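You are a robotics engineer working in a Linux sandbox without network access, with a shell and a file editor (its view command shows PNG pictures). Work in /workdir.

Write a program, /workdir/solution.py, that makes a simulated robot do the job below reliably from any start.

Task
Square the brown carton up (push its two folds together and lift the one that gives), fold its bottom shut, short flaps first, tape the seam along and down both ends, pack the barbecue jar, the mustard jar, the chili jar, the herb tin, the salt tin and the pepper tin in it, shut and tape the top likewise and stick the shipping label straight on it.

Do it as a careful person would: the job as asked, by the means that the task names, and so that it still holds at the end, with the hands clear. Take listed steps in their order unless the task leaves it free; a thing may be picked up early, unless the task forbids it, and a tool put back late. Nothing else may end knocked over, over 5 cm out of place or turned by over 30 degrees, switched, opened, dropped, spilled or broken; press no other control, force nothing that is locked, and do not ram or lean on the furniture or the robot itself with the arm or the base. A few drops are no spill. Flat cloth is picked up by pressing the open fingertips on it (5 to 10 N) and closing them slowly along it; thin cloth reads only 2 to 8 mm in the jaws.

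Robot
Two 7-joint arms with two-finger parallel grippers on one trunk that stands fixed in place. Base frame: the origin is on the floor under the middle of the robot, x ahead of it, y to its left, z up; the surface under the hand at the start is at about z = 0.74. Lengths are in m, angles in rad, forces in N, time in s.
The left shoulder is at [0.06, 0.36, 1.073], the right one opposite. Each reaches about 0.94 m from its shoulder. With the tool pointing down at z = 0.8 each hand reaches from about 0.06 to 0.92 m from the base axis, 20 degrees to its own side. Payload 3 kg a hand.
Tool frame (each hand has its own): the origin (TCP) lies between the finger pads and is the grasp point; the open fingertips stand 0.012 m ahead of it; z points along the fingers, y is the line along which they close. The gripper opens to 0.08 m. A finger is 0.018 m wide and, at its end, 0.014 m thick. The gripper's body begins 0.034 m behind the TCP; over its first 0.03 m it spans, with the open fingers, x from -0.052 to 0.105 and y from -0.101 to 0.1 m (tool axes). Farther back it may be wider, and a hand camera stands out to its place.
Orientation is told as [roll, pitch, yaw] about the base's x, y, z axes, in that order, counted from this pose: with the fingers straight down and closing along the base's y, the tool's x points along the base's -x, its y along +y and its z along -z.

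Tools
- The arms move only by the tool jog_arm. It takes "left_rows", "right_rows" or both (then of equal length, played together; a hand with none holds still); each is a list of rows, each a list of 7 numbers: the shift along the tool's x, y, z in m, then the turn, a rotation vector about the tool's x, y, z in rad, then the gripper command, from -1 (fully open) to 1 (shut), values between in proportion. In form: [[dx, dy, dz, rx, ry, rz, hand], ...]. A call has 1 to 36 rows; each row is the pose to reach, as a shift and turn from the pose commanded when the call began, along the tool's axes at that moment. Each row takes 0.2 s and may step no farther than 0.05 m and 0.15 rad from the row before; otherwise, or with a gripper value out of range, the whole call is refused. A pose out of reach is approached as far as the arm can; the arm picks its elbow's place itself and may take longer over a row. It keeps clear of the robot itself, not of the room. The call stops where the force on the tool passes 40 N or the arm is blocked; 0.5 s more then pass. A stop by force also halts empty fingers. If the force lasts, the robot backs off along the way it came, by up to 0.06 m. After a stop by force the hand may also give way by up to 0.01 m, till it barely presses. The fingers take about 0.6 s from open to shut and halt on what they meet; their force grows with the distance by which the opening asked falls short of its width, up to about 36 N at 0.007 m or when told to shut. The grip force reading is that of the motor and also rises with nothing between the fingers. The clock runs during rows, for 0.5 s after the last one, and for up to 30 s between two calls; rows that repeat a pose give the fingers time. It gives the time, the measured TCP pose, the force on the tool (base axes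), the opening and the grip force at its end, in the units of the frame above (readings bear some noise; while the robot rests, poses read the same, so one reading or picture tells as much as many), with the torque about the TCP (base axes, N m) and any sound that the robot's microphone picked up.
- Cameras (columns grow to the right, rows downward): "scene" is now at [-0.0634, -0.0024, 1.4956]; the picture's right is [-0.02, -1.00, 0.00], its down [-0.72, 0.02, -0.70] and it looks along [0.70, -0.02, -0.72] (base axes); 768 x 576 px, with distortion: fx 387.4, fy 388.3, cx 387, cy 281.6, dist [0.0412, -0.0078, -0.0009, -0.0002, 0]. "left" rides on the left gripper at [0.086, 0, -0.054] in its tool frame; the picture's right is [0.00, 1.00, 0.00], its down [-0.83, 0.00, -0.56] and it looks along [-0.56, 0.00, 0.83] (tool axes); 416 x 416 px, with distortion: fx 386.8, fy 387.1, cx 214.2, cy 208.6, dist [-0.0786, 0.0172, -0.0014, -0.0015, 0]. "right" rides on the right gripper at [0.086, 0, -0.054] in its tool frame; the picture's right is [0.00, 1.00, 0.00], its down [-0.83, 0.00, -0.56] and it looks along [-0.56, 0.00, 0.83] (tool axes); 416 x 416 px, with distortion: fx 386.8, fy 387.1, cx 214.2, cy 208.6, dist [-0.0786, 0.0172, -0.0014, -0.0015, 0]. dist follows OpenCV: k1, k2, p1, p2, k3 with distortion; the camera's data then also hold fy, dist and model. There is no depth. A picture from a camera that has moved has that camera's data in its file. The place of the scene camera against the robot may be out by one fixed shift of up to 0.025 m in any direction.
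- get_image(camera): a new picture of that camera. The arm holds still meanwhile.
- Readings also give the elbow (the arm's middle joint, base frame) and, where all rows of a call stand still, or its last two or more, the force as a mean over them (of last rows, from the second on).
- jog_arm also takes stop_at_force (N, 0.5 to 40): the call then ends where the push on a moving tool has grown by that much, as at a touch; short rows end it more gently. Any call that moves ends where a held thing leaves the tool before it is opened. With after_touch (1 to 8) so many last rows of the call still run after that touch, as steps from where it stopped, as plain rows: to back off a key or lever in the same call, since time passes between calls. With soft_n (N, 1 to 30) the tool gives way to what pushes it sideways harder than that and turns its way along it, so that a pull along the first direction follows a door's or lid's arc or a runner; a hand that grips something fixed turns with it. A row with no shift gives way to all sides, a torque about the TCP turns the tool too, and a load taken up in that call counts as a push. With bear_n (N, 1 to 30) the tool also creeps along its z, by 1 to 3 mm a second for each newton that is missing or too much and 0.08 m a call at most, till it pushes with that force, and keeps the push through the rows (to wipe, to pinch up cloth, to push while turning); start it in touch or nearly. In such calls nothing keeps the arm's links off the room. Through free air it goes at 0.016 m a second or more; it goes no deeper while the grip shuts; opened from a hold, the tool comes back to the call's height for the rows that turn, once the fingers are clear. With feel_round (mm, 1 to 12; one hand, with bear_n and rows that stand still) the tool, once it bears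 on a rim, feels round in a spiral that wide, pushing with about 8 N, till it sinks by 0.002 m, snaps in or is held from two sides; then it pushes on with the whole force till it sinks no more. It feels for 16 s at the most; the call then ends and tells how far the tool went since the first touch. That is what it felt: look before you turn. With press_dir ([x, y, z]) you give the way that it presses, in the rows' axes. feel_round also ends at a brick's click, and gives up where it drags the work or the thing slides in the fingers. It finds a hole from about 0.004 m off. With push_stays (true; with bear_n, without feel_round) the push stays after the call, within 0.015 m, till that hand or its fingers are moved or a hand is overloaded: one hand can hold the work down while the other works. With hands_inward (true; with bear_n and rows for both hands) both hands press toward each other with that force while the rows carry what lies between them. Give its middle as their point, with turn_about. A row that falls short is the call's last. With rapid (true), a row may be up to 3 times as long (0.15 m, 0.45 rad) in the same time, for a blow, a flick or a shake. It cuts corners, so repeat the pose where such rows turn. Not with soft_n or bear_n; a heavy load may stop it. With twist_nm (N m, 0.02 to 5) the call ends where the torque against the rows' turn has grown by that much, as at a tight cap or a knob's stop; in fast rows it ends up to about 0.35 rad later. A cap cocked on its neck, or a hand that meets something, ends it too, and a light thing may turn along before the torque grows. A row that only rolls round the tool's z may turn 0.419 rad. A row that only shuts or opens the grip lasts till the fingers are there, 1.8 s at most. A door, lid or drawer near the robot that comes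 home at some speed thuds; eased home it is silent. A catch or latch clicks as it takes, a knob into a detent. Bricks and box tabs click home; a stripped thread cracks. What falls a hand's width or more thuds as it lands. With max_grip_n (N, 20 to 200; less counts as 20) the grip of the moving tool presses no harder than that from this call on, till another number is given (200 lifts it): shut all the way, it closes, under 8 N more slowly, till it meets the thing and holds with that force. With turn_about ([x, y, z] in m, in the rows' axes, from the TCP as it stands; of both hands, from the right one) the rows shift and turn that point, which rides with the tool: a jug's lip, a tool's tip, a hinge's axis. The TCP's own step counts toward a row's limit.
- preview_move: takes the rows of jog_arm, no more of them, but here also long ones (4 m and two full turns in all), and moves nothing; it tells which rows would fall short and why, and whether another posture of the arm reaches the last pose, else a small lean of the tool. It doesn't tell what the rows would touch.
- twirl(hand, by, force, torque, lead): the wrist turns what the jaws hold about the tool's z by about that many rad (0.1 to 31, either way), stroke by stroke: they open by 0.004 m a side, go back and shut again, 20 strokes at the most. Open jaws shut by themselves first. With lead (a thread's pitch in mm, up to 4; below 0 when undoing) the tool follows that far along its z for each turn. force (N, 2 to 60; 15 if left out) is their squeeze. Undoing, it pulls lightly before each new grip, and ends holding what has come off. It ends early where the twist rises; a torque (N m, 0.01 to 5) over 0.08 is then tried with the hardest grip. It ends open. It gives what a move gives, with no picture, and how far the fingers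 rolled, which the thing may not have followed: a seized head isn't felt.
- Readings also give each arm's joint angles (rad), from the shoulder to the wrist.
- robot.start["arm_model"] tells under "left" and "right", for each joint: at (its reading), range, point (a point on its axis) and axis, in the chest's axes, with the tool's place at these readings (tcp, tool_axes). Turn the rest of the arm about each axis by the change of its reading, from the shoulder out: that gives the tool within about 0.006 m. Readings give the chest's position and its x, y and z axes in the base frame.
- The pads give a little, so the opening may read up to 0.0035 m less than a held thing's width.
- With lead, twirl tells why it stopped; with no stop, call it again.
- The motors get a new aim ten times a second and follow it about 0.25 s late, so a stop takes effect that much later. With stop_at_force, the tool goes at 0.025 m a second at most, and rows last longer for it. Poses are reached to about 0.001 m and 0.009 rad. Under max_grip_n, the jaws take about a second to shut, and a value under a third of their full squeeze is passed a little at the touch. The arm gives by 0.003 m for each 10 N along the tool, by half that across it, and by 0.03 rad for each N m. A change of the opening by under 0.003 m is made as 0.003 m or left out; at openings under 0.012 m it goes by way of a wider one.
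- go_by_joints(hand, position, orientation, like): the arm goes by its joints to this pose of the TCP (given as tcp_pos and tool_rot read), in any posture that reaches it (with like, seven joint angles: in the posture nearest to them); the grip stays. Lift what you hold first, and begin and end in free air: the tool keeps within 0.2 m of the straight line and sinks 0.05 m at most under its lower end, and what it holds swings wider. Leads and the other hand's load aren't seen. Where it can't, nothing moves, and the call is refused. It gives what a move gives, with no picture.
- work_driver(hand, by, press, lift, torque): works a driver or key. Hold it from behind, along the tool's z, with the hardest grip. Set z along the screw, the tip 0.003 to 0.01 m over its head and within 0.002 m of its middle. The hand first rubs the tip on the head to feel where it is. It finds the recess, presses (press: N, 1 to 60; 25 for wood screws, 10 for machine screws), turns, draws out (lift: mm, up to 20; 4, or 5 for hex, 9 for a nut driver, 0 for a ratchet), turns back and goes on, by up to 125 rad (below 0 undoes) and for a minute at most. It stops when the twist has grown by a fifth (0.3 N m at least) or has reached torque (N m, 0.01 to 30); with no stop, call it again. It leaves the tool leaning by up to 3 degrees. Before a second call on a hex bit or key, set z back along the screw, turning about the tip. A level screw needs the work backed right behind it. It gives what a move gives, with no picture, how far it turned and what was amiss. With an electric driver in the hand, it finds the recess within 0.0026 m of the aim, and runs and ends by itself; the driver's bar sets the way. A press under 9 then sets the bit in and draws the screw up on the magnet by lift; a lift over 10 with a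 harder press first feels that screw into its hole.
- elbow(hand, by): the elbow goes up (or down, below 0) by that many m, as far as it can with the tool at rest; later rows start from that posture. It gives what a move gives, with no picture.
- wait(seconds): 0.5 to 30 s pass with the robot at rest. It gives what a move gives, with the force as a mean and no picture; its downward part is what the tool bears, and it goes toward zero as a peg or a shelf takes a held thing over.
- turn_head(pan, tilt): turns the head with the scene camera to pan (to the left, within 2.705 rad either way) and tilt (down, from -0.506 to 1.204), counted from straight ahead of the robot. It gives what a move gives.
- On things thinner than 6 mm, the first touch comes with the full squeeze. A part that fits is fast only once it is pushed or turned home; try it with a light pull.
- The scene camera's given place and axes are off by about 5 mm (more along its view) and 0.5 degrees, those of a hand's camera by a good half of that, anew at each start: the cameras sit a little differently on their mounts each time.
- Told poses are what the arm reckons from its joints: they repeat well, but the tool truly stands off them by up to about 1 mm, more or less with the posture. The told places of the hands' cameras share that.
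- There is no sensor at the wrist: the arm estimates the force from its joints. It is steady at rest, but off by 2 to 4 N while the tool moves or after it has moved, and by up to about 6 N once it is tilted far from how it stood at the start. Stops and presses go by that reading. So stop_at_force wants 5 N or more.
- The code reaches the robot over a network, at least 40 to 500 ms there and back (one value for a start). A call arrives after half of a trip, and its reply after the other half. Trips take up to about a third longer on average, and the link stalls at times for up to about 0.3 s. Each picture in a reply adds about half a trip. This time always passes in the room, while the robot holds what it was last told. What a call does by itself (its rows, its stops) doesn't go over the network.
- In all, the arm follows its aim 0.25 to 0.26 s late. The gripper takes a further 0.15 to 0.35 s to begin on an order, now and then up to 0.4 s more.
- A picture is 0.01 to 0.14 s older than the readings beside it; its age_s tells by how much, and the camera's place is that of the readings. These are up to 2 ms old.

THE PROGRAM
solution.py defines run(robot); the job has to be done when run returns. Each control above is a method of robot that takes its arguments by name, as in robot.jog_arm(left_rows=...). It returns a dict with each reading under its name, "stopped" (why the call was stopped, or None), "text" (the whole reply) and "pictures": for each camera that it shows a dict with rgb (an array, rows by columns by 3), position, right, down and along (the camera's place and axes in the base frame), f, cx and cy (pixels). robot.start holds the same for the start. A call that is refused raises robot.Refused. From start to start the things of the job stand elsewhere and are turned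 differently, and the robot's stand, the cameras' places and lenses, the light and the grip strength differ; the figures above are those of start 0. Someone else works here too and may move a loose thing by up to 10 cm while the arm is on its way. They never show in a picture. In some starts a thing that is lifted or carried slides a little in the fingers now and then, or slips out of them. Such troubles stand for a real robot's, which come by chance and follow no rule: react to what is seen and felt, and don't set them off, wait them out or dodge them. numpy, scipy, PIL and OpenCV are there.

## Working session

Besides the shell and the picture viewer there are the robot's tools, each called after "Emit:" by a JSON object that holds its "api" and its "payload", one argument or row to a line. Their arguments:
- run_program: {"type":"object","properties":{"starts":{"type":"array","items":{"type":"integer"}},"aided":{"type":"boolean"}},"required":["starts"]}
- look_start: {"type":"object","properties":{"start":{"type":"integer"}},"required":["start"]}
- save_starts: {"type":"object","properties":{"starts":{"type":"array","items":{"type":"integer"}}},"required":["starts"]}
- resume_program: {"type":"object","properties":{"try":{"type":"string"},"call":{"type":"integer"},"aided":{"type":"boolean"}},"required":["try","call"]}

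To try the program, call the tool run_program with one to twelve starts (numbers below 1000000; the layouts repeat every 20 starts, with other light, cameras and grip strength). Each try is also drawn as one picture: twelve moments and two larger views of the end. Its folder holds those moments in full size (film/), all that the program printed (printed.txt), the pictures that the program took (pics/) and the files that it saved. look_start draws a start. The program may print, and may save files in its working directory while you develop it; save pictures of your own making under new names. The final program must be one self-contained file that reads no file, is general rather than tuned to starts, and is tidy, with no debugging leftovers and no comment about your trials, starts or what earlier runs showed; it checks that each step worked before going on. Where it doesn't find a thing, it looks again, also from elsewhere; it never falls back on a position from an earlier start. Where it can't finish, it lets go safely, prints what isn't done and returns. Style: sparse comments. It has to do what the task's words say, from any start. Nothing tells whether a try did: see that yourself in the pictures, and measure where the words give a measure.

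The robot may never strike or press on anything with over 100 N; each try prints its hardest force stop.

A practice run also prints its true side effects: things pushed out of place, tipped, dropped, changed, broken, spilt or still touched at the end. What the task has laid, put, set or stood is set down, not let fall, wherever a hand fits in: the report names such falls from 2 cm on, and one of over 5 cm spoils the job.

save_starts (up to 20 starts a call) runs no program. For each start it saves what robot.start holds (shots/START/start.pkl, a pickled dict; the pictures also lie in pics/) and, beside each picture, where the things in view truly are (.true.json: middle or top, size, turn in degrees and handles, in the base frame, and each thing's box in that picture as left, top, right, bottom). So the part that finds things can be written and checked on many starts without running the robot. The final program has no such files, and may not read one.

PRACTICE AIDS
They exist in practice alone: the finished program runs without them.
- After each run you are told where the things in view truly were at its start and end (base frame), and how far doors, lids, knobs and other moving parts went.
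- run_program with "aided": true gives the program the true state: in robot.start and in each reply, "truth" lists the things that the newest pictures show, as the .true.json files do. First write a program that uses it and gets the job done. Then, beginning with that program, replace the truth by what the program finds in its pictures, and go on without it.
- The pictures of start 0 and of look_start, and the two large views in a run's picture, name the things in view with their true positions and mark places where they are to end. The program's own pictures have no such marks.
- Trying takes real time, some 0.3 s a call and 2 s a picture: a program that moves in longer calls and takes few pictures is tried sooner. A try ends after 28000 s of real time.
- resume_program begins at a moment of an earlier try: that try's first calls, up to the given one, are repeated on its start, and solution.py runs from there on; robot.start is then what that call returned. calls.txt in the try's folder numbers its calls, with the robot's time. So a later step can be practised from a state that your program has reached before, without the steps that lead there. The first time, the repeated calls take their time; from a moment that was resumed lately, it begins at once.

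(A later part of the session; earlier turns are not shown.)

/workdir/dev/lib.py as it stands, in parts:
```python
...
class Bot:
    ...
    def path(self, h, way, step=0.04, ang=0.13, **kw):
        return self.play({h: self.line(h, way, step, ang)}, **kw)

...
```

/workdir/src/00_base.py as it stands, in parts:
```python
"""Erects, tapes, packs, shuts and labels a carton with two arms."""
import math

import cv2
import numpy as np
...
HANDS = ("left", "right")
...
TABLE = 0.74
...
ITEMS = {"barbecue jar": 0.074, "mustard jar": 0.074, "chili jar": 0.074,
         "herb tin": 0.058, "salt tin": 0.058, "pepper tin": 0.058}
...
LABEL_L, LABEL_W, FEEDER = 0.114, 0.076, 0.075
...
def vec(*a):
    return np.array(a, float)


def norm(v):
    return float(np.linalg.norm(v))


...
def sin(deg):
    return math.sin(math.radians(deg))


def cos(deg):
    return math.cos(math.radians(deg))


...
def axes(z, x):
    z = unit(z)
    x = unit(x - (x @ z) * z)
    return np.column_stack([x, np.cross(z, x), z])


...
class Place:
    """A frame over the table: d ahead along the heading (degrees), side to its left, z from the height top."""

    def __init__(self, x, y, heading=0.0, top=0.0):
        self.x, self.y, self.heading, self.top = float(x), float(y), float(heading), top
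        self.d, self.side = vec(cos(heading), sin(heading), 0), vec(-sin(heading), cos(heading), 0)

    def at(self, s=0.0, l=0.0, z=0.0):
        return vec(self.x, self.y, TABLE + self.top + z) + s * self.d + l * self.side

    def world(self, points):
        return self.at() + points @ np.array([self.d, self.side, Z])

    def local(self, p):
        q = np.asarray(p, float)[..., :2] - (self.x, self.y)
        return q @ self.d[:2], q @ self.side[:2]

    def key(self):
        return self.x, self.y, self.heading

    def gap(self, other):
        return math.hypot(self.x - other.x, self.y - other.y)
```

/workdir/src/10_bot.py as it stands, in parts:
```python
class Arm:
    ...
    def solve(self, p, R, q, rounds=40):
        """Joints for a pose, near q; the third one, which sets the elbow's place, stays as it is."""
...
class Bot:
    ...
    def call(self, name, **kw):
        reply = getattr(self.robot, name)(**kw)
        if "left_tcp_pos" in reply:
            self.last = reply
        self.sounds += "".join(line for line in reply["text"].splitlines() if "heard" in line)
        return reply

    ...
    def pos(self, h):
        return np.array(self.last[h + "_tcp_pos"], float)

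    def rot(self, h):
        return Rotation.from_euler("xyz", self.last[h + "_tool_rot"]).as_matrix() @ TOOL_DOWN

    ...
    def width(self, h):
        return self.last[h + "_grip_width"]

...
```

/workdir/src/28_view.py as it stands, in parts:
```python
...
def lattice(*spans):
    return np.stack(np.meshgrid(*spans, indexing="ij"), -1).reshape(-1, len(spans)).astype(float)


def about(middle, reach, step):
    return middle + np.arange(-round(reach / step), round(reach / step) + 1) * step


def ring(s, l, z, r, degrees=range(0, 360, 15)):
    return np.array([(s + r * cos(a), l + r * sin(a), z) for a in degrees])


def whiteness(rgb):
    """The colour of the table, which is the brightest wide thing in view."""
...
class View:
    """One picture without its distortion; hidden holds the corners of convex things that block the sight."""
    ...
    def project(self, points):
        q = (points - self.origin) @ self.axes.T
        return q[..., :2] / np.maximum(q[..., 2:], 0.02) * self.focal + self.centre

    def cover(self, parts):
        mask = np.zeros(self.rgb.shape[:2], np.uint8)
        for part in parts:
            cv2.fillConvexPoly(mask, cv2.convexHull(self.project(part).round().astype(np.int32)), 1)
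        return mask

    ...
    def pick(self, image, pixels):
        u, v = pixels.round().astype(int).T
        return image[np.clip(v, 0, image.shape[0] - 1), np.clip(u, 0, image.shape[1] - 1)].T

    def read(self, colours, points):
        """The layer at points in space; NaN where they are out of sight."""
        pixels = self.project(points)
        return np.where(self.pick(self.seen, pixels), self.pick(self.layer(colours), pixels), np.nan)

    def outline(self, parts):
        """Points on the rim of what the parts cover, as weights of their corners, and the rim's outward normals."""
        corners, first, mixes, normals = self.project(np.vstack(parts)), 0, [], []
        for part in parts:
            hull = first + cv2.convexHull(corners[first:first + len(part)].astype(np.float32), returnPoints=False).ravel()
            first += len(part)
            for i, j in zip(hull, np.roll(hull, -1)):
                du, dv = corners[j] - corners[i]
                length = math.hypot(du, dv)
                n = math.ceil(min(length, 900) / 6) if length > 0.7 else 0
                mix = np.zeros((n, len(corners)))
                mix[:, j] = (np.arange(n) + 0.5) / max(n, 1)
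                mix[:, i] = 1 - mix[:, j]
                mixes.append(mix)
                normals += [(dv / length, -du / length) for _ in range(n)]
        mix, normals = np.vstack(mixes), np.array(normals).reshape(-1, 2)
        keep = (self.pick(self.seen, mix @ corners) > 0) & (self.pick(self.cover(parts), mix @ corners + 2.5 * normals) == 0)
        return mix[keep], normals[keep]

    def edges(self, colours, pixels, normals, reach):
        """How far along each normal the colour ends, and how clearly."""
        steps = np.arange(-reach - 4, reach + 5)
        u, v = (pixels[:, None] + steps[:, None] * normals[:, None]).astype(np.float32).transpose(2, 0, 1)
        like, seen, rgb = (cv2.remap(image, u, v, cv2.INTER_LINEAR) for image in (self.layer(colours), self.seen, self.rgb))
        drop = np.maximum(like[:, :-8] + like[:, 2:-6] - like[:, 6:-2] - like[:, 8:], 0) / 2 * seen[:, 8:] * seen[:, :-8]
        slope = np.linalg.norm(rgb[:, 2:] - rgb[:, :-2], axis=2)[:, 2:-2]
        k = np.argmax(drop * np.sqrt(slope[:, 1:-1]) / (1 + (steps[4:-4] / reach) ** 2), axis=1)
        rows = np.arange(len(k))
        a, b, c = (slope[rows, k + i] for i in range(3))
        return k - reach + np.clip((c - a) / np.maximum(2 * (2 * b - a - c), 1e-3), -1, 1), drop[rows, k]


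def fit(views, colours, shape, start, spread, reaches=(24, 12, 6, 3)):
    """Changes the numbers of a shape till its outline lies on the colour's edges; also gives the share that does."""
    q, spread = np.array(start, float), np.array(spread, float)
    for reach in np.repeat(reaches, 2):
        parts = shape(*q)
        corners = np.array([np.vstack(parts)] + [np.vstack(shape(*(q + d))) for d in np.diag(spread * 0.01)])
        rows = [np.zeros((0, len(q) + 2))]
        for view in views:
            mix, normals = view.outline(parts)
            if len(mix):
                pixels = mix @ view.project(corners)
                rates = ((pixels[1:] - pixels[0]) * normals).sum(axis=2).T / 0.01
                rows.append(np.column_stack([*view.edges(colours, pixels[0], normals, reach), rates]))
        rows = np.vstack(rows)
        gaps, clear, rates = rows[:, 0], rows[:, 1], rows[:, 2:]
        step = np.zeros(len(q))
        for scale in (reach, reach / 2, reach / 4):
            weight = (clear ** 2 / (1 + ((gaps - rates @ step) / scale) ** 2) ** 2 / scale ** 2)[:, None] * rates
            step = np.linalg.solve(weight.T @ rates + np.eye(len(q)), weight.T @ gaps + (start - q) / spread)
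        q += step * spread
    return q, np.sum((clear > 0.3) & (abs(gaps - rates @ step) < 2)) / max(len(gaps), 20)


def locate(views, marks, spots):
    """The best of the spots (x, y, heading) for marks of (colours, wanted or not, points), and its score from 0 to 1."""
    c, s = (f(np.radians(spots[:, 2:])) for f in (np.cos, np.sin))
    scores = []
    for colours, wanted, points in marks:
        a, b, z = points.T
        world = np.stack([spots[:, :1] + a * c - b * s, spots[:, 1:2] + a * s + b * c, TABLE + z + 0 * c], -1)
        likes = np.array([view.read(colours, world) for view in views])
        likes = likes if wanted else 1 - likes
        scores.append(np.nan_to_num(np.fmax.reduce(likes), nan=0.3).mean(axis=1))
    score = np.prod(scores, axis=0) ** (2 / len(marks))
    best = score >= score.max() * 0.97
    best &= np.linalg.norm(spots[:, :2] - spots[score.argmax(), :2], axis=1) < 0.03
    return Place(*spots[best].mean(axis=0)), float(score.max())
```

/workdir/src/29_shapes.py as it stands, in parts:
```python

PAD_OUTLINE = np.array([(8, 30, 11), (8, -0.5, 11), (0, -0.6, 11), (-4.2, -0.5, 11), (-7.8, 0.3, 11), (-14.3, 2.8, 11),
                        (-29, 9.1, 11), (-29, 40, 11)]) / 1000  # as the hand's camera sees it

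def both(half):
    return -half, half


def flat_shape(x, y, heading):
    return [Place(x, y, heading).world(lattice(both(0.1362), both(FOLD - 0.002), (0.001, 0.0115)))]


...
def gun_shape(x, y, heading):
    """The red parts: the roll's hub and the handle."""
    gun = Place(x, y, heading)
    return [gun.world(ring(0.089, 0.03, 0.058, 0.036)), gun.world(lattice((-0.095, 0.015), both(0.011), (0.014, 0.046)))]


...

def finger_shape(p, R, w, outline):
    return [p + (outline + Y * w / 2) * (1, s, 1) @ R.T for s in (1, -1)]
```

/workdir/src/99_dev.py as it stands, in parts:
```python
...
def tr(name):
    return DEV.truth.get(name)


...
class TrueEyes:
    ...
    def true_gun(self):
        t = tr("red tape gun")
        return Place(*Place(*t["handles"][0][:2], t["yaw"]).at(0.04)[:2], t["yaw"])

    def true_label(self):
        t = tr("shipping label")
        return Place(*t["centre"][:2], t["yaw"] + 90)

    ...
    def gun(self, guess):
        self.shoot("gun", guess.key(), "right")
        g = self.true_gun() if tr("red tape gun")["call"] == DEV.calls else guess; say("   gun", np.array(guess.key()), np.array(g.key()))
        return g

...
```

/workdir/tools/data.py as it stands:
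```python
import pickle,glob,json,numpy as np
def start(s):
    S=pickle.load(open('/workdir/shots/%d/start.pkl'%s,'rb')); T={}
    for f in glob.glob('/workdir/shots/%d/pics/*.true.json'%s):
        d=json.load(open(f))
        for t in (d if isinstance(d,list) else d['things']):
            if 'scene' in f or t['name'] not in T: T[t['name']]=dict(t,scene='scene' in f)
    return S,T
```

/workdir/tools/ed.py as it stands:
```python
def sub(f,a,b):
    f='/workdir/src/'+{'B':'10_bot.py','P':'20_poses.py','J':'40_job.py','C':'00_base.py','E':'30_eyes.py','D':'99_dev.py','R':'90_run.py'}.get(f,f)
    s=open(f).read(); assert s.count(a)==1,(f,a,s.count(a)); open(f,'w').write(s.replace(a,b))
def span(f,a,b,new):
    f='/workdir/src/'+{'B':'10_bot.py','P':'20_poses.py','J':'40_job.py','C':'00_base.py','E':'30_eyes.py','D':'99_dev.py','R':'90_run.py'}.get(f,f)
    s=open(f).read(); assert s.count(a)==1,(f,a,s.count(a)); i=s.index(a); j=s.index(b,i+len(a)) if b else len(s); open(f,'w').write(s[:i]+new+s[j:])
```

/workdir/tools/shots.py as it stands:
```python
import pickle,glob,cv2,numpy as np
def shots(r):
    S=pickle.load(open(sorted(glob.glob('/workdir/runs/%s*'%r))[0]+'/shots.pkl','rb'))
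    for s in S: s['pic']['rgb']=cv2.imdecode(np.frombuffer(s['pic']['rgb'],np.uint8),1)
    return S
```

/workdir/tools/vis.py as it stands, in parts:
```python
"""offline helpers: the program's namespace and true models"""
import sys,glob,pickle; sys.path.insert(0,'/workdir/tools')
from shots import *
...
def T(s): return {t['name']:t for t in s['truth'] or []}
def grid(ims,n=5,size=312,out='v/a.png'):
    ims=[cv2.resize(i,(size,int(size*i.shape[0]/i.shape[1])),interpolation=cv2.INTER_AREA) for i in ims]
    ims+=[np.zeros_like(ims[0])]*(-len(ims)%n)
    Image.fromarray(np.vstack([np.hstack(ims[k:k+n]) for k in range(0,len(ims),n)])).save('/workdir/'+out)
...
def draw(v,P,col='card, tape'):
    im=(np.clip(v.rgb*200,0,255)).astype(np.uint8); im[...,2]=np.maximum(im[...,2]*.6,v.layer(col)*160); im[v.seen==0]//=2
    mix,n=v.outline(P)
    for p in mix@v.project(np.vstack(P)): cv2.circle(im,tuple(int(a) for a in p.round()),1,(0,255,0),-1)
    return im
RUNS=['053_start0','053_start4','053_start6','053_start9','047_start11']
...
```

```bash
cd /workdir && python3 - <<'E'
import sys; sys.path.insert(0,'/workdir/tools')
from ed import *
span('29_shapes.py','PAD_OUTLINE =','def both','''PAD_OUTLINE = np.array([(x, y, 9.6) for x, y in ((8.2, 30), (8.2, -0.5), (0.2, -0.6), (-4, -0.5), (-7.6, 0.3), (-14, 2.8),
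                                                  (-29, 9.1), (-29, 40))]) / 1000  # as the hand's camera sees it
FINGER = lattice((-0.012, 0.012), (-0.001, 0.03), (-0.03, 0.013))
TABLE_DEPTH, TABLE_HALF = 0.65, 0.66


''')
sub('29_shapes.py','''ring(0.089, 0.03, 0.058, 0.036)), gun.world(lattice((-0.095, 0.015), both(0.011), (0.014, 0.046)))]''',
 '''ring(0.0897, 0.026, 0.058, 0.0352)), gun.world(lattice((-0.095, 0.032), both(0.0104), (0.014, 0.046)))]''')
sub('29_shapes.py','''def finger_shape''','''def table_shape(x, y, heading, half):
    return [Place(x, y, heading).world(lattice((0, TABLE_DEPTH), both(half), (-0.025, 0)))]


def finger_shape''')
sub('28_view.py','''n = math.ceil(min(length, 900) / 6) if length > 0.7 else 0''','''n = math.ceil(min(length, 900) / 5) if length > 0.7 else 0''')
sub('28_view.py','''        keep = (self.pick(self.seen, mix @ corners) > 0) & (self.pick(self.cover(parts), mix @ corners + 2.5 * normals) == 0)
''','''        beside = mix @ corners + 2.5 * normals
        keep = self.pick(self.cover(parts) * self.seen, beside) == 0
''')
span('28_view.py','def fit(',None,'''def fit(views, colours, shape, start, spread, reaches=(24, 12, 6, 3)):
    """Changes the numbers of a shape till its outline lies on the colour's edges; also gives the share that does."""
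    q, spread = np.array(start, float), np.array(spread, float)
    for reach in np.repeat(reaches, 2):
        parts = shape(*q)
        corners = np.array([np.vstack(parts)] + [np.vstack(shape(*(q + d))) for d in np.diag(spread * 0.01)])
        rows = []
        for view in views:
            mix, normals = view.outline(parts)
            pixels = mix @ view.project(corners)
            rates = ((pixels[1:] - pixels[0]) * normals).sum(axis=2).T / 0.01
            rows.append(np.column_stack([*view.edges(colours, pixels[0], normals, reach), view.pick(view.seen, pixels[0]), rates]))
        rows = np.vstack(rows)
        (gaps, clear, seen), rates, step = rows.T[:3], rows[:, 3:], np.zeros(len(q))
        for scale in (reach, reach / 2, reach / 4):
            weight = (seen * clear ** 2 / (1 + ((gaps - rates @ step) / scale) ** 2) ** 2 / scale ** 2)[:, None] * rates
            step = np.linalg.solve(weight.T @ rates + np.eye(len(q)), weight.T @ gaps + (start - q) / spread)
        q += step * spread
    return q, seen @ ((clear > 0.3) & (abs(gaps - rates @ step) < 2)) / max(seen.sum(), 0.4 * len(seen), 10)


def locate(marks, spots):
    """The best of the spots (x, y, heading) for marks of (view, colours, wanted or not, points), and its score up to 1."""
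    c, s = (f(np.radians(spots[:, 2:])) for f in (np.cos, np.sin))
    scores = []
    for view, colours, wanted, points in marks:
        a, b, z = points.T
        like = view.read(colours, np.stack([spots[:, :1] + a * c - b * s, spots[:, 1:2] + a * s + b * c, TABLE + z + 0 * c], -1))
        scores.append(np.nan_to_num(like if wanted else 1 - like, nan=0.3).mean(axis=1))
    score = np.prod(scores, axis=0) ** (2 / len(marks))
    best = (score >= score.max() * 0.97) & (np.linalg.norm(spots[:, :2] - spots[score.argmax(), :2], axis=1) < 0.03)
    return Place(*spots[best].mean(axis=0)), float(score.max())


def search(views, colours, shape, guess, rest=(), spread=(), reach=0.14, turns=30, margin=0.01):
    """Fits a shape of (x, y, heading, *rest) at the guess or, failing that, anywhere within reach of it."""
    def fit_at(place, reaches):
        return fit(views, colours, shape, (*place.key(), *rest), (0.03, 0.03, 8, *spread), reaches)

    near = fit_at(guess, (24, 12, 6, 3))
    if near[1] > 0.75:
        return near
    marks, parts = [], shape(*guess.key(), *rest)
    for view in views:
        mix, normals = view.outline(parts)
        some = slice(None, None, len(mix) // 40 + 1)
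        for wanted, by in ((True, -margin), (False, margin)):
            points = mix[some] @ np.vstack(parts) + normals[some] @ view.axes[:2] * by
            marks.append((view, colours, wanted, np.column_stack([*guess.local(points), points[:, 2] - TABLE])))
    spots = lattice(about(guess.x, reach, margin), about(guess.y, reach, margin), about(guess.heading, turns, 10))
    return max(near, fit_at(locate(marks, spots)[0], (12, 6, 3)), key=lambda result: result[1])
''')
sub('28_view.py','''        steps = np.arange(-reach - 4, reach + 5)
''','''        if not len(pixels):
            return np.zeros((2, 0))
        steps = np.arange(-reach - 4, reach + 5)
''')
E
cat > /tmp/m.py <<'E'
import sys,time; sys.path.insert(0,'tools')
from vis import *
ims=[]
for k in range(20):
    S,Tr=start(k); pic=S['pictures']['scene']; v=View(pic,whiteness(pic['rgb']),np.zeros(3)); t0=time.time()
    q,sh=search([v],'card',flat_shape,Place(.52,0),reach=.26,turns=40,margin=.02); fl=Place(*q)
    i=Tr['brown carton inside']; h=i['yaw']+90; tr=Place(*Place(*i['top'][:2],h).at(.045,-.085)[:2],h)
    s,sh2=fit([v],'card',lambda *t:[p-np.array(t)@v.axes for p in flat_shape(*tr.key())],(0,0,0),(.015,)*3,(12,6,3))
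    v=View(pic,whiteness(pic['rgb']),s)
    t1=time.time(); qt,sh3=search([v],'white',table_shape,Place(fl.x-.2,fl.y),(TABLE_HALF,),(.03,),turns=20,margin=.02); tb=Place(*qt[:3])
    print(k,'flat',((q[:2]-tr.key()[:2])*1000).round(),round(q[2]-h,1),round(sh,2),'shift',(s*1000).round(),round(sh2,2),'table',qt,round(sh3,2),'flat in it',np.array(tb.local(tr.at())),round(h-tb.heading),'%.1f %.1f'%(t1-t0,time.time()-t1))
    ims.append(draw(v,table_shape(*qt),'white'))
grid(ims[:12],4,390)
E
python3 /tmp/m.py | cut -c1-250
```

```text
0 flat [7. 6.] 0.3 0.83 shift [ 3. 10. 14.] 0.93 table [0.335 0.028 0.444 0.613] 0.54 flat in it [ 0.218 -0.02 ] 29 0.1 0.1
1 flat [12. 11.] -0.4 0.65 shift [ 7. 11. 20.] 1.0 table [ 0.384 -0.141 -0.404  0.696] 0.66 flat in it [0.194 0.096] 6 0.1 0.1
2 flat [12. -6.] 0.2 0.94 shift [-5. 10.  6.] 1.0 table [ 0.335 -0.    -0.197  0.7  ] 0.67 flat in it [0.2   0.051] 0 0.1 0.1
3 flat [ 11. -13.] 0.7 0.76 shift [-10.  10.  14.] 1.0 table [ 0.384 -0.006  0.227  0.701] 0.68 flat in it [0.201 0.055] 0 0.1 0.1
4 flat [20. 12.] 0.7 0.84 shift [ 9. 17.  8.] 1.0 table [ 0.385 -0.093  0.182  0.698] 0.66 flat in it [0.201 0.042] 0 0.1 0.1
5 flat [20. -2.] -0.1 0.76 shift [-2. 19.  4.] 1.0 table [ 0.285 -0.147 -0.335  0.698] 0.56 flat in it [0.2   0.048] 0 0.1 0.1
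6 flat [ 11. -16.] 0.6 0.89 shift [-14.  10.  11.] 1.0 table [ 0.435 -0.107 -0.012  0.703] 0.65 flat in it [0.23  0.023] -8 0.1 0.1
7 flat [17. -8.] 0.3 0.81 shift [-7. 13. -0.] 0.93 table [ 0.434 -0.099 -0.314  0.699] 0.67 flat in it [0.201 0.05 ] 0 0.1 0.1
8 flat [7. 8.] 0.6 0.75 shift [ 6.  7. 15.] 0.94 table [ 0.286 -0.149  0.209  0.696] 0.57 flat in it [0.187 0.043] 11 0.1 0.1
9 flat [16.  5.] 0.5 0.82 shift [ 5. 13. 12.] 0.98 table [ 0.286 -0.196  0.102  0.697] 0.53 flat in it [0.157 0.037] -12 0.1 0.1
10 flat [ 14. -17.] -0.3 0.92 shift [-16.  12.   4.] 1.0 table [ 0.385 -0.048 -0.702  0.697] 0.66 flat in it [0.2   0.051] 1 0.1 0.1
11 flat [6. 2.] -0.4 0.69 shift [ 1.  5. 14.] 0.99 table [ 0.236 -0.146 -0.161  0.697] 0.47 flat in it [0.204 0.028] 15 0.1 0.1
12 flat [-6. 13.] 0.9 0.87 shift [10. -2. 20.] 0.95 table [ 0.334 -0.149  0.173  0.698] 0.59 flat in it [0.155 0.034] 7 0.1 0.1
13 flat [5. 5.] 0.7 0.93 shift [5. 5. 7.] 1.0 table [ 0.335 -0.093 -0.014  0.697] 0.63 flat in it [0.2   0.043] 0 0.1 0.1
14 flat [12.  3.] 0.8 0.7 shift [ 0.  8. 17.] 0.96 table [ 0.385 -0.152  0.256  0.697] 0.63 flat in it [0.201 0.051] 0 0.1 0.1
15 flat [6. 5.] 0.1 0.88 shift [ 2.  8. 10.] 1.0 table [0.286 0.002 0.209 0.7  ] 0.57 flat in it [0.174 0.026] 6 0.1 0.1
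16 flat [12. -6.] 0.8 0.88 shift [-6. 11. 12.] 1.0 table [ 0.385 -0.154  0.233  0.699] 0.68 flat in it [0.2   0.054] 0 0.1 0.1
17 flat [3. 6.] 1.5 0.95 shift [ 4.  3. 12.] 0.93 table [ 0.286 -0.052  0.707  0.697] 0.53 flat in it [0.176 0.04 ] -9 0.1 0.1
18 flat [ 18. -10.] 0.1 0.66 shift [-7. 17. 13.] 1.0 table [ 0.284 -0.001 -0.165  0.701] 0.54 flat in it [0.201 0.052] 0 0.1 0.1
19 flat [14. -4.] -0.5 0.65 shift [-7. 16. 17.] 1.0 table [ 0.335 -0.048  0.058  0.698] 0.6 flat in it [0.165 0.018] 17 0.1 0.1
```

View /workdir/v/a.png

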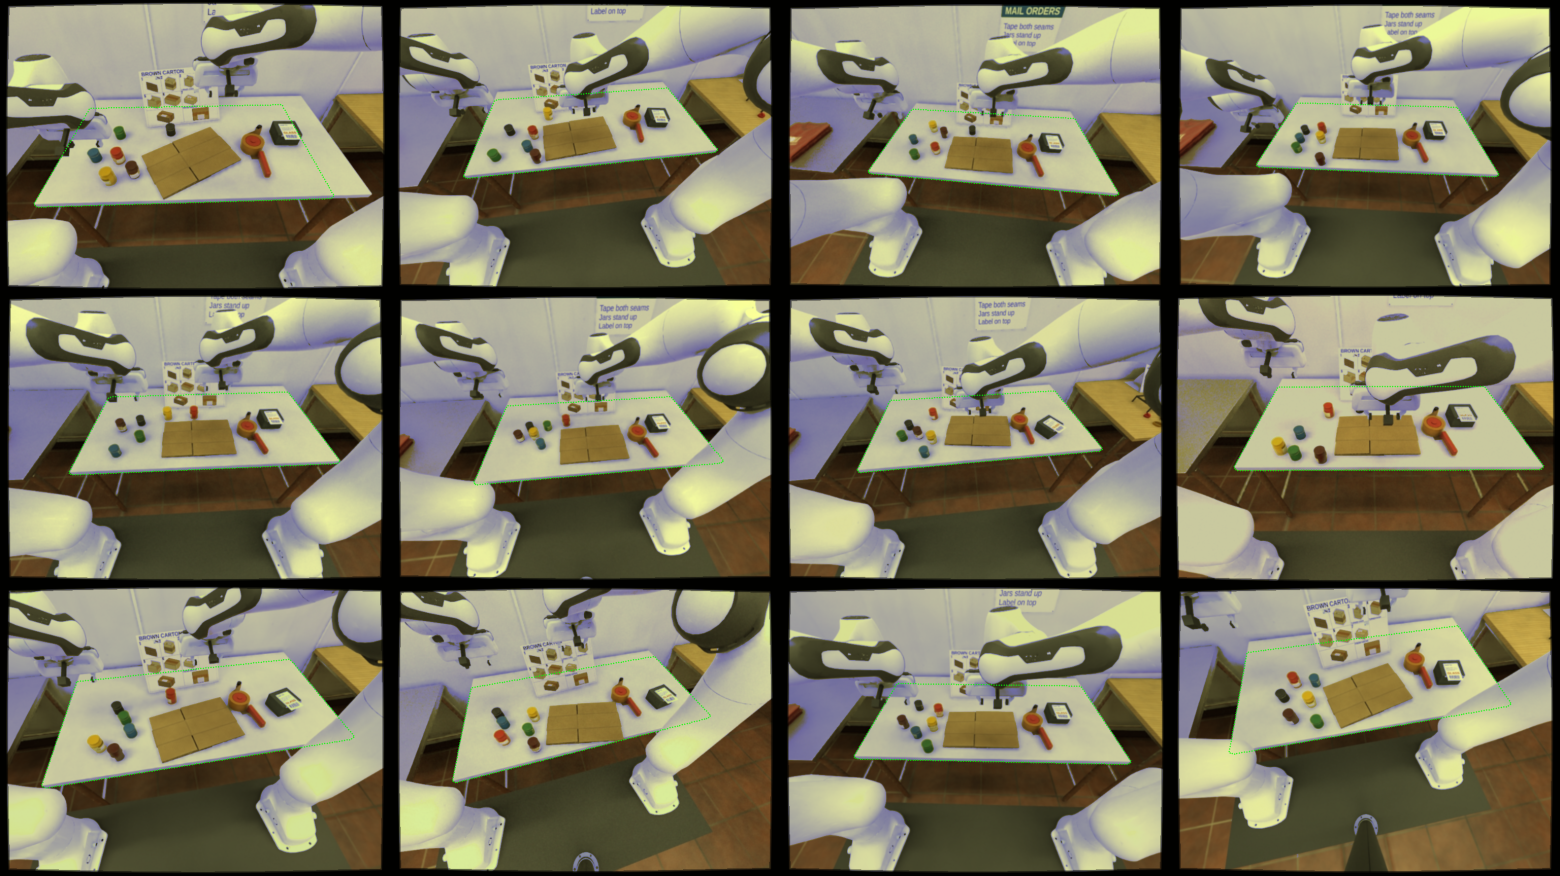

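```bash
cd /workdir && python3 - <<'E'
import sys; sys.path.insert(0,'/workdir/tools')
from ed import *
sub('29_shapes.py','TABLE_DEPTH, TABLE_HALF = 0.65, 0.66','TABLE_DEPTH, TABLE_HALF = 0.7, 0.7')
sub('29_shapes.py','''def table_shape(x, y, heading, half):
    return [Place(x, y, heading).world(lattice((0, TABLE_DEPTH), both(half), (-0.025, 0)))]''','''def table_shape(x, y, heading):
    return [Place(x, y, heading).world(lattice((0, TABLE_DEPTH), both(TABLE_HALF), (-0.025, 0)))]''')
sub('00_base.py','import math\n','import math\nfrom functools import partial\n')
E
cat > src/30_eyes.py <<'E'


class Eyes:
    """Finds things in views; each finder gives None for a thing that it doesn't see."""

    def __init__(self, bot):
        self.bot = bot
        self.white, self.shifts = {}, {camera: [] for camera in ("scene", *HANDS)}

    def look(self, *cameras):
        return [self.view(camera) for camera in cameras]

    def view(self, camera, gauge=None):
        """The camera's true place is gauged on the outline of something known: a hand's on its open fingertips."""
        bot, hidden = self.bot, []
        picture = bot.call("get_image", camera=camera)["pictures"][camera]
        white, shifts = self.white.setdefault(camera, whiteness(picture["rgb"])), self.shifts[camera]
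        if camera in HANDS:
            pose = bot.pos(camera), bot.rot(camera), bot.width(camera)
            hidden = finger_shape(*pose, FINGER)
            if pose[2] > 0.074 and len(shifts) < 9:
                gauge = "dark", finger_shape(*pose, PAD_OUTLINE), (0.004, 0.004, 0.006)
        if gauge:
            colours, parts, spread = gauge
            raw = View(picture, white, np.zeros(3))
            shift, share = fit([raw], colours, lambda *by: [part - by @ raw.axes for part in parts], (0, 0, 0), spread)
            if share > 0.3 and norm(shift / spread) < 4:
                shifts.append((share, *shift))
        best = sorted(shifts)[len(shifts) // 2:] or [(0, 0, 0, 0)]
        return View(picture, white, np.median(best, axis=0)[1:], hidden)

    def gauged_scene(self, flat):
        return self.view("scene", ("card", flat_shape(*flat.key()), (0.012, 0.012, 0.012)))

    def table(self, views, guess):
        q, share = search(views, "white", table_shape, guess, reach=0.2, turns=20, margin=0.02)
        return Place(*q) if share > 0.25 else None

    def flat(self, views, guess):
        q, share = search(views, "card", flat_shape, guess, reach=0.3, turns=40, margin=0.02)
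        return Place(*q) if share > 0.5 else None

    def tube(self, views, guess):
        q, share = search(views, "card", tube_shape, guess, [0], [8])
        return Place(*q[:3]) if share > 0.45 and abs(q[3]) < 15 else None

    def box(self, views, guess, *states):
        """The carton with its flaps' angles, which are looked for near each of the states."""
        q, share = max((search(views, "card, tape", partial(box_shape, guess.top), guess, (0, *flaps),
                               (2, *(15 if deg < 90 else 1 for deg in flaps))) for flaps in states), key=lambda result: result[1])
        return Place(*q[:3], guess.top, q[4:]) if share > 0.55 else None

    def gun(self, views, guess, reach=0.16):
        q, share = search(views, "red", gun_shape, guess, reach=reach, turns=90)
        return Place(*q) if share > 0.55 else None

    def label(self, views, guess, z=FEEDER, reach=0.16):
        q, share = search(views, "white", partial(label_shape, z), guess, reach=reach, turns=50, margin=0.008)
        return Place(*q) if share > 0.5 else None

    def leaflet(self, views, guess):
        """By the drawings on it; gives the middle of its lower edge."""
        def on_sheet(drawings, offsets):
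            return np.array([((up + a) * sin(30), l + b, (up + a) * cos(30)) for l, up in drawings for a, b in offsets])

        drawings = (0.104, 0.048), (-0.103, 0.055), (0.053, 0.14), (0.154, 0.223), (-0.154, 0.227)
        marks = [(views[0], "white", False, on_sheet(drawings, lattice(about(0, 0.015, 0.015), about(0, 0.02, 0.02)))),
                 (views[0], "white", True, on_sheet(drawings[:2], lattice(about(0, 0.02, 0.02), both(0.065)))),
                 (views[0], "white", True, on_sheet([(-0.15, 0.13), (0, -0.002), (0.1, -0.002)], lattice([0], about(0, 0.04, 0.02))))]
        place, score = locate(marks, lattice(about(guess.x, 0.2, 0.008), about(guess.y, 0.3, 0.01), about(guess.heading, 30, 5)))
        return place if score > 0.6 else None

    def item(self, views, name, spots, base=0.0):
        """By its lid, at one of the spots; the lid's far rim tells it from the body, which has the same colour."""
        view, z = views[0], base + ITEMS[name]
        away = np.degrees(np.arctan2(*(spots - view.origin[:2]).T[::-1]))
        lid = np.vstack([ring(0, 0, z, 0.019, range(0, 360, 30)), ring(0, 0, z, 0.008, range(0, 360, 90))])
        place, score = locate([(view, name, True, lid), (view, name, False, ring(0, 0, z, 0.032, range(-105, 106, 15)))], np.c_[spots, away])
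        q, share = fit([view], name, lambda x, y: [ring(x, y, TABLE + z, 0.0247)], (place.x, place.y), (0.005, 0.005), (6, 3))
        return Place(*q) if score > 0.55 and share > 0.3 else None

    def share(self, views, colours, points):
        """The share of the points in sight that have the colour."""
        like = np.concatenate([view.read(colours, points) for view in views])
        return np.sum(like > 0.3) / max(np.sum(like >= 0), 1)
E
python3 - <<'E'
import sys; sys.path.insert(0,'/workdir/tools')
from ed import *
sub('C','''    def __init__(self, x, y, heading=0.0, top=0.0):
        self.x, self.y, self.heading, self.top = float(x), float(y), float(heading), top
''','''    def __init__(self, x, y, heading=0.0, top=0.0, flaps=None):
        self.x, self.y, self.heading, self.top, self.flaps = float(x), float(y), float(heading), top, flaps
        self.xy = vec(x, y)
''')
E
cat > /tmp/m.py <<'E'
import sys,time; sys.path.insert(0,'tools')
from vis import *
import builtins
log=[]
_l,_s,_f=locate,search,fit
import vis
def locate_(*a,**k):
    r=_l(*a,**k); log.append('L%.2f'%r[1]); return r
def search_(*a,**k):
    r=_s(*a,**k); log.append('S%.2f'%r[1]); return r
vis.locate=locate_; vis.search=search_
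e=Eyes(None)
data=[(k,start(k)[0]['pictures']['scene'],start(k)[1]) for k in range(20)]+[(r[4:],s['pic'],T(s)) for r in RUNS for s in shots(r) if s.get('what')=='survey']
for k,pic,Tr in data:
    t0=time.time(); v=View(pic,whiteness(pic['rgb']),np.zeros(3))
    i=Tr['brown carton inside']; h=i['yaw']+90; fl=Place(*Place(*i['top'][:2],h).at(.045,-.085)[:2],h)
    s,sh2=fit([v],'card',lambda *t:[p-np.array(t)@v.axes for p in flat_shape(*fl.key())],(0,0,0),(.012,)*3)
    V=[View(pic,whiteness(pic['rgb']),s)]
    def rep(n,p,tr):
        sc=log[-1]; log.clear()
        return '%s %s'%(n,sc)+(' NONE' if p is None else ' ?%s'%np.array(p.key()).round(2) if tr is None else ' %d'%(p.gap(tr)*1000)+('/%d'%(p.heading-tr.heading) if n in'gun lab leaf' else ''))
    tb=e.table(V,Place(fl.x-.2,fl.y-.05)); out=['tab %s %.3f %.2f'%(log[-1],tb.x,tb.y)]
    g=Tr.get('red tape gun'); gun=e.gun(V,tb.__class__(*tb.at(.25,-.3)[:2]),.3); out.append(rep('gun',gun,g and Place(*Place(*g['handles'][0][:2],g['yaw']).at(.04)[:2],g['yaw'])))
    g=Tr.get('shipping label'); out.append(rep('lab',e.label(V,Place(*gun.at(.05,-.2)[:2])),g and Place(*g['centre'][:2],g['yaw']+90)))
    g=Tr.get('leaflet'); out.append(rep('leaf',e.leaflet(V,Place(*tb.at(.5)[:2])),g and Place(*Place(*g['centre'][:2],g['yaw']+90).at(-.075)[:2],g['yaw']+90)))
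    spots=tb.world(lattice(np.arange(.03,.62,.005),np.arange(-.1,.68,.005),[0]))[:,:2]
    for n in ITEMS: g=Tr.get(n); out.append(rep(n[:2],e.item(V,n,spots),g and Place(*g['centre'][:2])))
    print(k,' | '.join(out),'%.1fs'%(time.time()-t0))
E
python3 /tmp/m.py | cut -c1-250
```

```text
0 tab S0.54 0.336 -0.05 | gun S0.98 2/0 | lab S0.93 5/0 | leaf L0.74 ?[0.83 0.05 6.67] | ba L0.98 4 | mu L1.00 6 | ch L1.00 6 | he L0.92 5 | sa L0.99 7 | pe L0.97 4 1.1s
1 tab S0.65 0.384 -0.14 | gun S1.00 ?[ 0.57 -0.42 -7.  ] | lab S0.91 5/0 | leaf L0.76 ?[ 0.92 -0.36 -5.83] | ba L1.00 0 | mu L1.00 4 | ch L0.99 2 | he L0.97 5 | sa L0.99 3 | pe L1.00 7 0.9s
2 tab S0.69 0.335 -0.00 | gun S0.96 ?[ 0.48 -0.29  9.28] | lab S0.91 1/0 | leaf L0.78 ?[0.83 0.05 1.  ] | ba L0.86 1 | mu L0.99 9 | ch L0.98 0 | he L0.95 1 | sa L0.99 0 | pe L0.99 1 1.2s
3 tab S0.70 0.384 -0.01 | gun S1.00 ?[ 0.53 -0.29 10.09] | lab S0.95 5/0 | leaf L0.73 ?[0.88 0.04 9.72] | ba L0.96 3 | mu L0.99 3 | ch L0.93 4 | he L0.97 3 | sa L0.98 3 | pe L1.00 4 1.2s
4 tab S0.71 0.384 -0.09 | gun S0.98 3/0 | lab S0.91 3/0 | leaf L0.72 ?[ 0.87 -0.04 -8.33] | ba L0.98 2 | mu L0.93 6 | ch L0.99 2 | he L0.94 1 | sa L0.99 1 | pe L1.00 2 1.2s
5 tab S0.54 0.285 -0.15 | gun S1.00 ?[ 0.43 -0.44  9.49] | lab S0.91 2/0 | leaf L0.78 ?[ 0.78 -0.11  1.88] | ba L0.93 2 | mu L1.00 3 | ch L0.92 1 | he L0.90 2 | sa L0.99 2 | pe L0.98 3 1.2s
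6 tab S0.67 0.435 -0.11 | gun S1.00 ?[ 0.6  -0.39 -0.29] | lab S0.71 7/0 | leaf L0.77 ?[ 0.98 -0.38 -9.57] | ba L0.90 1 | mu L0.98 2 | ch L0.96 3 | he L0.96 0 | sa L0.99 2 | pe L1.00 1 1.2s
7 tab S0.67 0.434 -0.10 | gun S0.96 ?[ 0.58 -0.39  9.68] | lab S0.92 1/0 | leaf L0.68 ?[  0.8   -0.38 -23.75] | ba L0.96 1 | mu L1.00 1 | ch L0.98 1 | he L0.95 1 | sa L1.00 1 | pe L0.80 193 1.2s
8 tab S0.53 0.286 -0.15 | gun S1.00 3/0 | lab S0.76 4/0 | leaf L0.70 7/6 | ba L1.00 2 | mu L1.00 2 | ch L1.00 4 | he L0.97 1 | sa L1.00 0 | pe L1.00 2 0.9s
9 tab S0.49 0.286 -0.20 | gun S0.96 ?[ 0.48 -0.47  4.08] | lab S0.77 4/-1 | leaf L0.95 10/-1 | ba L0.99 0 | mu L1.00 2 | ch L1.00 0 | he L0.96 1 | sa L1.00 3 | pe L1.00 2 0.9s
10 tab S0.67 0.384 -0.05 | gun S0.96 ?[ 0.53 -0.33  8.75] | lab S0.92 3/0 | leaf L0.62 ?[ 0.75 -0.21 -5.  ] | ba L0.99 4 | mu L0.97 1 | ch L0.99 2 | he L0.96 2 | sa L0.99 3 | pe L1.00 5 1.1s
11 tab S0.45 0.236 -0.15 | gun S0.96 ?[ 0.49 -0.45 -0.58] | lab S0.88 1/0 | leaf L0.93 11/2 | ba L1.00 1 | mu L1.00 0 | ch L1.00 1 | he L0.97 1 | sa L1.00 1 | pe L1.00 2 0.9s
12 tab S0.58 0.334 -0.15 | gun S1.00 3/0 | lab S0.64 4/0 | leaf L0.95 ?[ 0.82 -0.03 15.  ] | ba L0.95 2 | mu L0.94 7 | ch L0.98 6 | he L0.93 1 | sa L1.00 1 | pe L0.99 6 0.9s
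13 tab S0.65 0.335 -0.09 | gun S1.00 4/0 | lab S0.91 3/0 | leaf L0.79 ?[  0.8   -0.03 -10.  ] | ba L0.95 0 | mu L1.00 0 | ch L0.99 1 | he L0.89 3 | sa L0.99 1 | pe L0.93 2 1.2s
14 tab S0.66 0.385 -0.15 | gun S1.00 2/0 | lab S0.92 3/0 | leaf L0.80 ?[ 0.88 -0.1   1.25] | ba L1.00 2 | mu L1.00 3 | ch L1.00 3 | he L0.97 3 | sa L1.00 3 | pe L1.00 3 1.2s
15 tab S0.53 0.286 0.00 | gun S0.98 ?[ 0.5  -0.27 12.35] | lab S0.97 4/0 | leaf L0.96 7/1 | ba L0.95 0 | mu L1.00 4 | ch L0.97 1 | he L0.93 1 | sa L1.00 1 | pe L0.99 2 0.9s
16 tab S0.72 0.385 -0.15 | gun S1.00 ?[ 0.53 -0.44 10.22] | lab S0.90 3/0 | leaf L0.83 ?[ 0.88 -0.1   3.12] | ba L0.77 6 | mu L0.94 8 | ch L0.97 4 | he L0.96 2 | sa L1.00 3 | pe L0.99 3 1.1s
17 tab S0.55 0.286 -0.05 | gun S0.98 ?[ 0.52 -0.32  5.46] | lab S0.67 9/0 | leaf L0.69 ?[  0.93  -0.31 -24.29] | ba L1.00 3 | mu L0.96 7 | ch L1.00 3 | he L0.95 4 | sa L0.99 5 | pe L1.00 3 0.9s
18 tab S0.57 0.284 -0.00 | gun S0.96 ?[ 0.43 -0.29  9.48] | lab S0.93 3/0 | leaf L0.77 ?[0.79 0.05 5.  ] | ba L0.92 1 | mu L1.00 0 | ch L1.00 1 | he L0.96 0 | sa L1.00 0 | pe L1.00 1 1.1s
19 tab S0.63 0.335 -0.05 | gun S0.91 2/0 | lab S0.91 1/0 | leaf L0.86 10/5 | ba L0.92 1 | mu L0.93 4 | ch L0.99 1 | he L0.96 1 | sa L0.99 2 | pe L0.99 2 0.9s
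start0 tab S0.46 0.336 -0.05 | gun S0.92 ?[ 0.52 -0.33 -0.09] | lab S0.93 5/0 | leaf L0.88 ?[0.84 0.05 5.  ] | ba L0.98 4 | mu L1.00 6 | ch L0.99 6 | he L0.94 5 | sa L0.99 7 | pe L0.98 4 1.0s
start4 tab S0.63 0.385 -0.09 | gun S0.92 ?[ 0.53 -0.39  9.67] | lab S0.91 3/0 | leaf L0.79 ?[ 0.89 -0.05  1.25] | ba L1.00 3 | mu L0.93 5 | ch L0.99 2 | he L0.96 1 | sa L0.99 1 | pe L1.00 2 1.1s
start6 tab S0.67 0.435 -0.11 | gun S1.00 ?[ 0.6  -0.39 -0.45] | lab S0.67 6/0 | leaf L0.91 ?[  0.88  -0.05 -10.  ] | ba L0.96 1 | mu L0.99 12 | ch L0.96 2 | he L0.96 1 | sa L0.99 1 | pe L1.00 3 1.1s
start9 tab S0.44 0.286 -0.20 | gun S0.94 ?[ 0.48 -0.47  3.91] | lab S0.62 105/-16 | leaf L0.93 ?[ 0.74 -0.13  7.5 ] | ba L0.98 0 | mu L1.00 2 | ch L0.99 0 | he L0.96 1 | sa L1.00 3 | pe L1.00 2 0.9s
start11 tab S0.41 0.236 -0.15 | gun S0.98 ?[ 0.49 -0.45 -0.91] | lab S0.85 2/0 | leaf L0.93 ?[ 0.7  -0.12 11.  ] | ba L1.00 1 | mu L1.00 1 | ch L1.00 1 | he L0.97 1 | sa L0.99 1 | pe L1.00 2 0.9s
```

```bash
cd /workdir && cat tools/log.sh; tools/log.sh 053_start0 24 34 330; grep -h "left the tool\|force on the tool\|blocked\|leant" runs/053_start*/log.txt | sed 's/|.*>>/>>/' | cut -c1-220
```

```text
#!/bin/bash
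# log.sh RUN [from-call] [to-call] [width]
f=$(ls -d /workdir/runs/$1*/ | head -1)log.txt
awk -v a=${2:-0} -v b=${3:-9999} '{ if ($1 ~ /^[0-9]+$/) c=$1; if (c>=a && c<=b) print }' $f | grep -v '^ *File\|^ *~\|\^\^\|^Traceback' | sed 's/  */ /g; s/\[ /[/g; s/ \]/]/g; s/\([ \[-]\)0\./\1./g; s/[^ ]*>\([a-z_]*:[0-9]*\) /\1 /; s/the force on the tool changed by as much as was asked.*/TOUCH/' | cut -c1-${4:-230}
 24 33.6 pick:613 | l [.551 .35 .961] F[0 0 -1] w0.0760 q[.2 -. -.2 2.4 -. .8 -.9]
 item chili jar [.551 .35] [.551, .35, .777] 0 
 26 35.3 pick:616 | l [.552 .35 .84] F[-1 -1 0] w0.0760 q[.2 .3 -.1 2.4 .1 .4 -.9]
 27 37.1 pick:617 | l [.552 .351 .81] F[0 1 0] w0.0760 q[.2 .3 -.1 2.4 .1 .4 -.9]
 28 39.1 pick:618 | l [.552 .35 .81] F[-1 0 -1] w0.0493 q[.2 .3 -.1 2.4 .1 .4 -.9]
 29 42.0 set_aside:640 | l [.461 .47 .9] F[1 -1 -3] w0.0493 q[. -.1 -.3 2.7 -. .5 -1.2]
 30 43.2 set_down:626 | l [.461 .471 .828] F[0 -1 -3] w0.0493 q[. .2 -.3 2.7 .1 .3 -1.3]
 31 44.9 set_down:627 | l [.461 .47 .81] F[0 -1 -2] w0.0493 q[-. .2 -.2 2.7 .2 .3 -1.3] >> stopped in row 1 (left hand): the force on the tool passed its limit at 40 N (the readings are from after the stop); the commanded pose is now the measured one
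 32 46.2 set_down:628 | l [.461 .47 .81] F[-1 -1 1] w0.0583 q[-. .2 -.2 2.7 .2 .3 -1.3]
 33 47.8 set_down:629 | l [.46 .47 .96] F[0 -1 0] w0.0583 q[. -.2 -.3 2.6 -.1 .7 -1.1]
 34 49.7 pick:613 | l [.465 .264 .96] F[-1 1 0] w0.0762 q[.2 -.2 . 2.6 . .7 -.7]
 31  44.9 1>persist:656>set_aside:641>set_down:627 >> stopped in row 1 (left hand): the force on the tool passed its limit at 40 N (the readings are from after the stop); the commanded pose is now the measured one
 53  80.3 1>persist:656>set_aside:641>set_down:627 >> stopped in row 1 (left hand): the force on the tool changed by as much as was asked; the commanded pose now lies on the row's line, as far along as the tool got
 191 423.5 tape:1153>tape:927>return_gun:885    >> stopped in row 1 (right hand): the force on the tool changed by as much as was asked; the commanded pose now lies on the row's line, as far along as the tool got
 251 529.4 persist:656>pack:673>set_down:627    >> stopped in row 1 (left hand): the force on the tool changed by as much as was asked; the commanded pose now lies on the row's line, as far along as the tool got
 267 552.6 persist:656>pack:673>set_down:627    >> stopped in row 1 (left hand): the force on the tool changed by as much as was asked; the commanded pose now lies on the row's line, as far along as the tool got
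 284 577.5 persist:656>pack:673>set_down:627    >> stopped in row 1 (left hand): the force on the tool changed by as much as was asked; the commanded pose now lies on the row's line, as far along as the tool got
 300 601.6 persist:656>pack:673>set_down:627    >> stopped in row 1 (left hand): the force on the tool changed by as much as was asked; the commanded pose now lies on the row's line, as far along as the tool got
 316 624.6 persist:656>pack:673>set_down:627    >> stopped in row 1 (left hand): the force on the tool changed by as much as was asked; the commanded pose now lies on the row's line, as far along as the tool got
 332 648.8 persist:656>pack:673>set_down:627    >> stopped in row 1 (left hand): the force on the tool changed by as much as was asked; the commanded pose now lies on the row's line, as far along as the tool got
 414 842.9 tape:1153>tape:927>return_gun:883    >> stopped in row 13 (right hand): the held thing left the tool; the commanded pose is now the measured one
<run_path>.Trouble: a move fell short (stopped in row 13 (right hand): the held thing left the tool; the commanded pose is now the measured one)
 35  48.2 1>persist:656>set_aside:641>set_down:627 >> stopped in row 1 (left hand): the force on the tool changed by as much as was asked; the commanded pose now lies on the row's line, as far along as the tool got
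 46  64.8 1>persist:656>set_aside:641>set_down:627 >> stopped in row 1 (left hand): the force on the tool changed by as much as was asked; the commanded pose now lies on the row's line, as far along as the tool got
 57  82.9 1>persist:656>set_aside:641>set_down:627 >> stopped in row 1 (left hand): the force on the tool changed by as much as was asked; the commanded pose now lies on the row's line, as far along as the tool got
 194 407.8 tape:1153>tape:927>return_gun:885    >> stopped in row 1 (right hand): the force on the tool changed by as much as was asked; the commanded pose now lies on the row's line, as far along as the tool got
 253 512.1 persist:656>pack:673>set_down:627    >> stopped in row 1 (left hand): the force on the tool changed by as much as was asked; the commanded pose now lies on the row's line, as far along as the tool got
 269 532.7 persist:656>pack:673>set_down:627    >> stopped in row 1 (left hand): the force on the tool changed by as much as was asked; the commanded pose now lies on the row's line, as far along as the tool got
 284 554.5 persist:656>pack:673>set_down:627    >> stopped in row 1 (left hand): the force on the tool changed by as much as was asked; the commanded pose now lies on the row's line, as far along as the tool got
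 300 578.9 persist:656>pack:673>set_down:627    >> stopped in row 1 (left hand): the force on the tool changed by as much as was asked; the commanded pose now lies on the row's line, as far along as the tool got
 316 601.8 persist:656>pack:673>set_down:627    >> stopped in row 1 (left hand): the force on the tool changed by as much as was asked; the commanded pose now lies on the row's line, as far along as the tool got
 332 623.4 persist:656>pack:673>set_down:627    >> stopped in row 1 (left hand): the force on the tool changed by as much as was asked; the commanded pose now lies on the row's line, as far along as the tool got
 416 820.9 tape:1153>tape:927>return_gun:885    >> stopped in row 1 (right hand): the force on the tool changed by as much as was asked; the commanded pose now lies on the row's line, as far along as the tool got
 31  48.6 1>persist:656>set_aside:641>set_down:627 >> stopped in row 1 (left hand): the force on the tool changed by as much as was asked; the commanded pose now lies on the row's line, as far along as the tool got
 40  62.5 clear_site:651>persist:656>set_aside:640 >> stopped in row 4 (left hand): the held thing left the tool; the commanded pose is now the measured one
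 50  78.4 1>persist:656>set_aside:641>set_down:627 >> stopped in row 1 (left hand): the force on the tool changed by as much as was asked; the commanded pose now lies on the row's line, as far along as the tool got
 264 573.8 persist:656>pack:673>set_down:627    >> stopped in row 1 (left hand): the force on the tool changed by as much as was asked; the commanded pose now lies on the row's line, as far along as the tool got
 280 596.8 persist:656>pack:673>set_down:627    >> stopped in row 1 (left hand): the force on the tool changed by as much as was asked; the commanded pose now lies on the row's line, as far along as the tool got
 290 611.5 persist:656>pack:669           >> stopped in row 4 (left hand): the held thing left the tool; the commanded pose is now the measured one
 303 631.9 persist:656>pack:673>set_down:627    >> stopped in row 1 (left hand): the force on the tool changed by as much as was asked; the commanded pose now lies on the row's line, as far along as the tool got
 319 656.2 persist:656>pack:673>set_down:627    >> stopped in row 1 (left hand): the force on the tool changed by as much as was asked; the commanded pose now lies on the row's line, as far along as the tool got
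 335 681.6 persist:656>pack:673>set_down:627    >> stopped in row 1 (left hand): the force on the tool changed by as much as was asked; the commanded pose now lies on the row's line, as far along as the tool got
 445 929.1 tape:1153>tape:927>return_gun:885    >> stopped in row 1 (right hand): the force on the tool changed by as much as was asked; the commanded pose now lies on the row's line, as far along as the tool got
 27  38.3 1>persist:656>set_aside:641>set_down:627 >> stopped in row 1 (left hand): the force on the tool changed by as much as was asked; the commanded pose now lies on the row's line, as far along as the tool got
 38  55.1 1>persist:656>set_aside:641>set_down:627 >> stopped in row 1 (left hand): the force on the tool changed by as much as was asked; the commanded pose now lies on the row's line, as far along as the tool got
 49  73.6 1>persist:656>set_aside:641>set_down:627 >> stopped in row 1 (left hand): the force on the tool changed by as much as was asked; the commanded pose now lies on the row's line, as far along as the tool got
 60  92.8 1>persist:656>set_aside:641>set_down:627 >> stopped in row 1 (left hand): the force on the tool changed by as much as was asked; the commanded pose now lies on the row's line, as far along as the tool got
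 71 113.4 1>persist:656>set_aside:641>set_down:627 >> stopped in row 1 (left hand): the force on the tool changed by as much as was asked; the commanded pose now lies on the row's line, as far along as the tool got
 217 476.9 tape:1153>tape:927>return_gun:885    >> stopped in row 1 (right hand): the force on the tool changed by as much as was asked; the commanded pose now lies on the row's line, as far along as the tool got
 284 600.6 persist:656>pack:673>set_down:627    >> stopped in row 1 (left hand): the force on the tool changed by as much as was asked; the commanded pose now lies on the row's line, as far along as the tool got
 300 625.2 persist:656>pack:673>set_down:627    >> stopped in row 1 (left hand): the force on the tool changed by as much as was asked; the commanded pose now lies on the row's line, as far along as the tool got
 316 648.4 persist:656>pack:673>set_down:627    >> stopped in row 1 (left hand): the force on the tool changed by as much as was asked; the commanded pose now lies on the row's line, as far along as the tool got
 332 672.8 persist:656>pack:673>set_down:627    >> stopped in row 1 (left hand): the force on the tool changed by as much as was asked; the commanded pose now lies on the row's line, as far along as the tool got
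 348 699.3 persist:656>pack:673>set_down:627    >> stopped in row 1 (left hand): the force on the tool changed by as much as was asked; the commanded pose now lies on the row's line, as far along as the tool got
 364 724.5 persist:656>pack:673>set_down:627    >> stopped in row 1 (left hand): the force on the tool changed by as much as was asked; the commanded pose now lies on the row's line, as far along as the tool got
 452 935.4 tape:1153>tape:927>return_gun:885    >> stopped in row 1 (right hand): the force on the tool changed by as much as was asked; the commanded pose now lies on the row's line, as far along as the tool got
```

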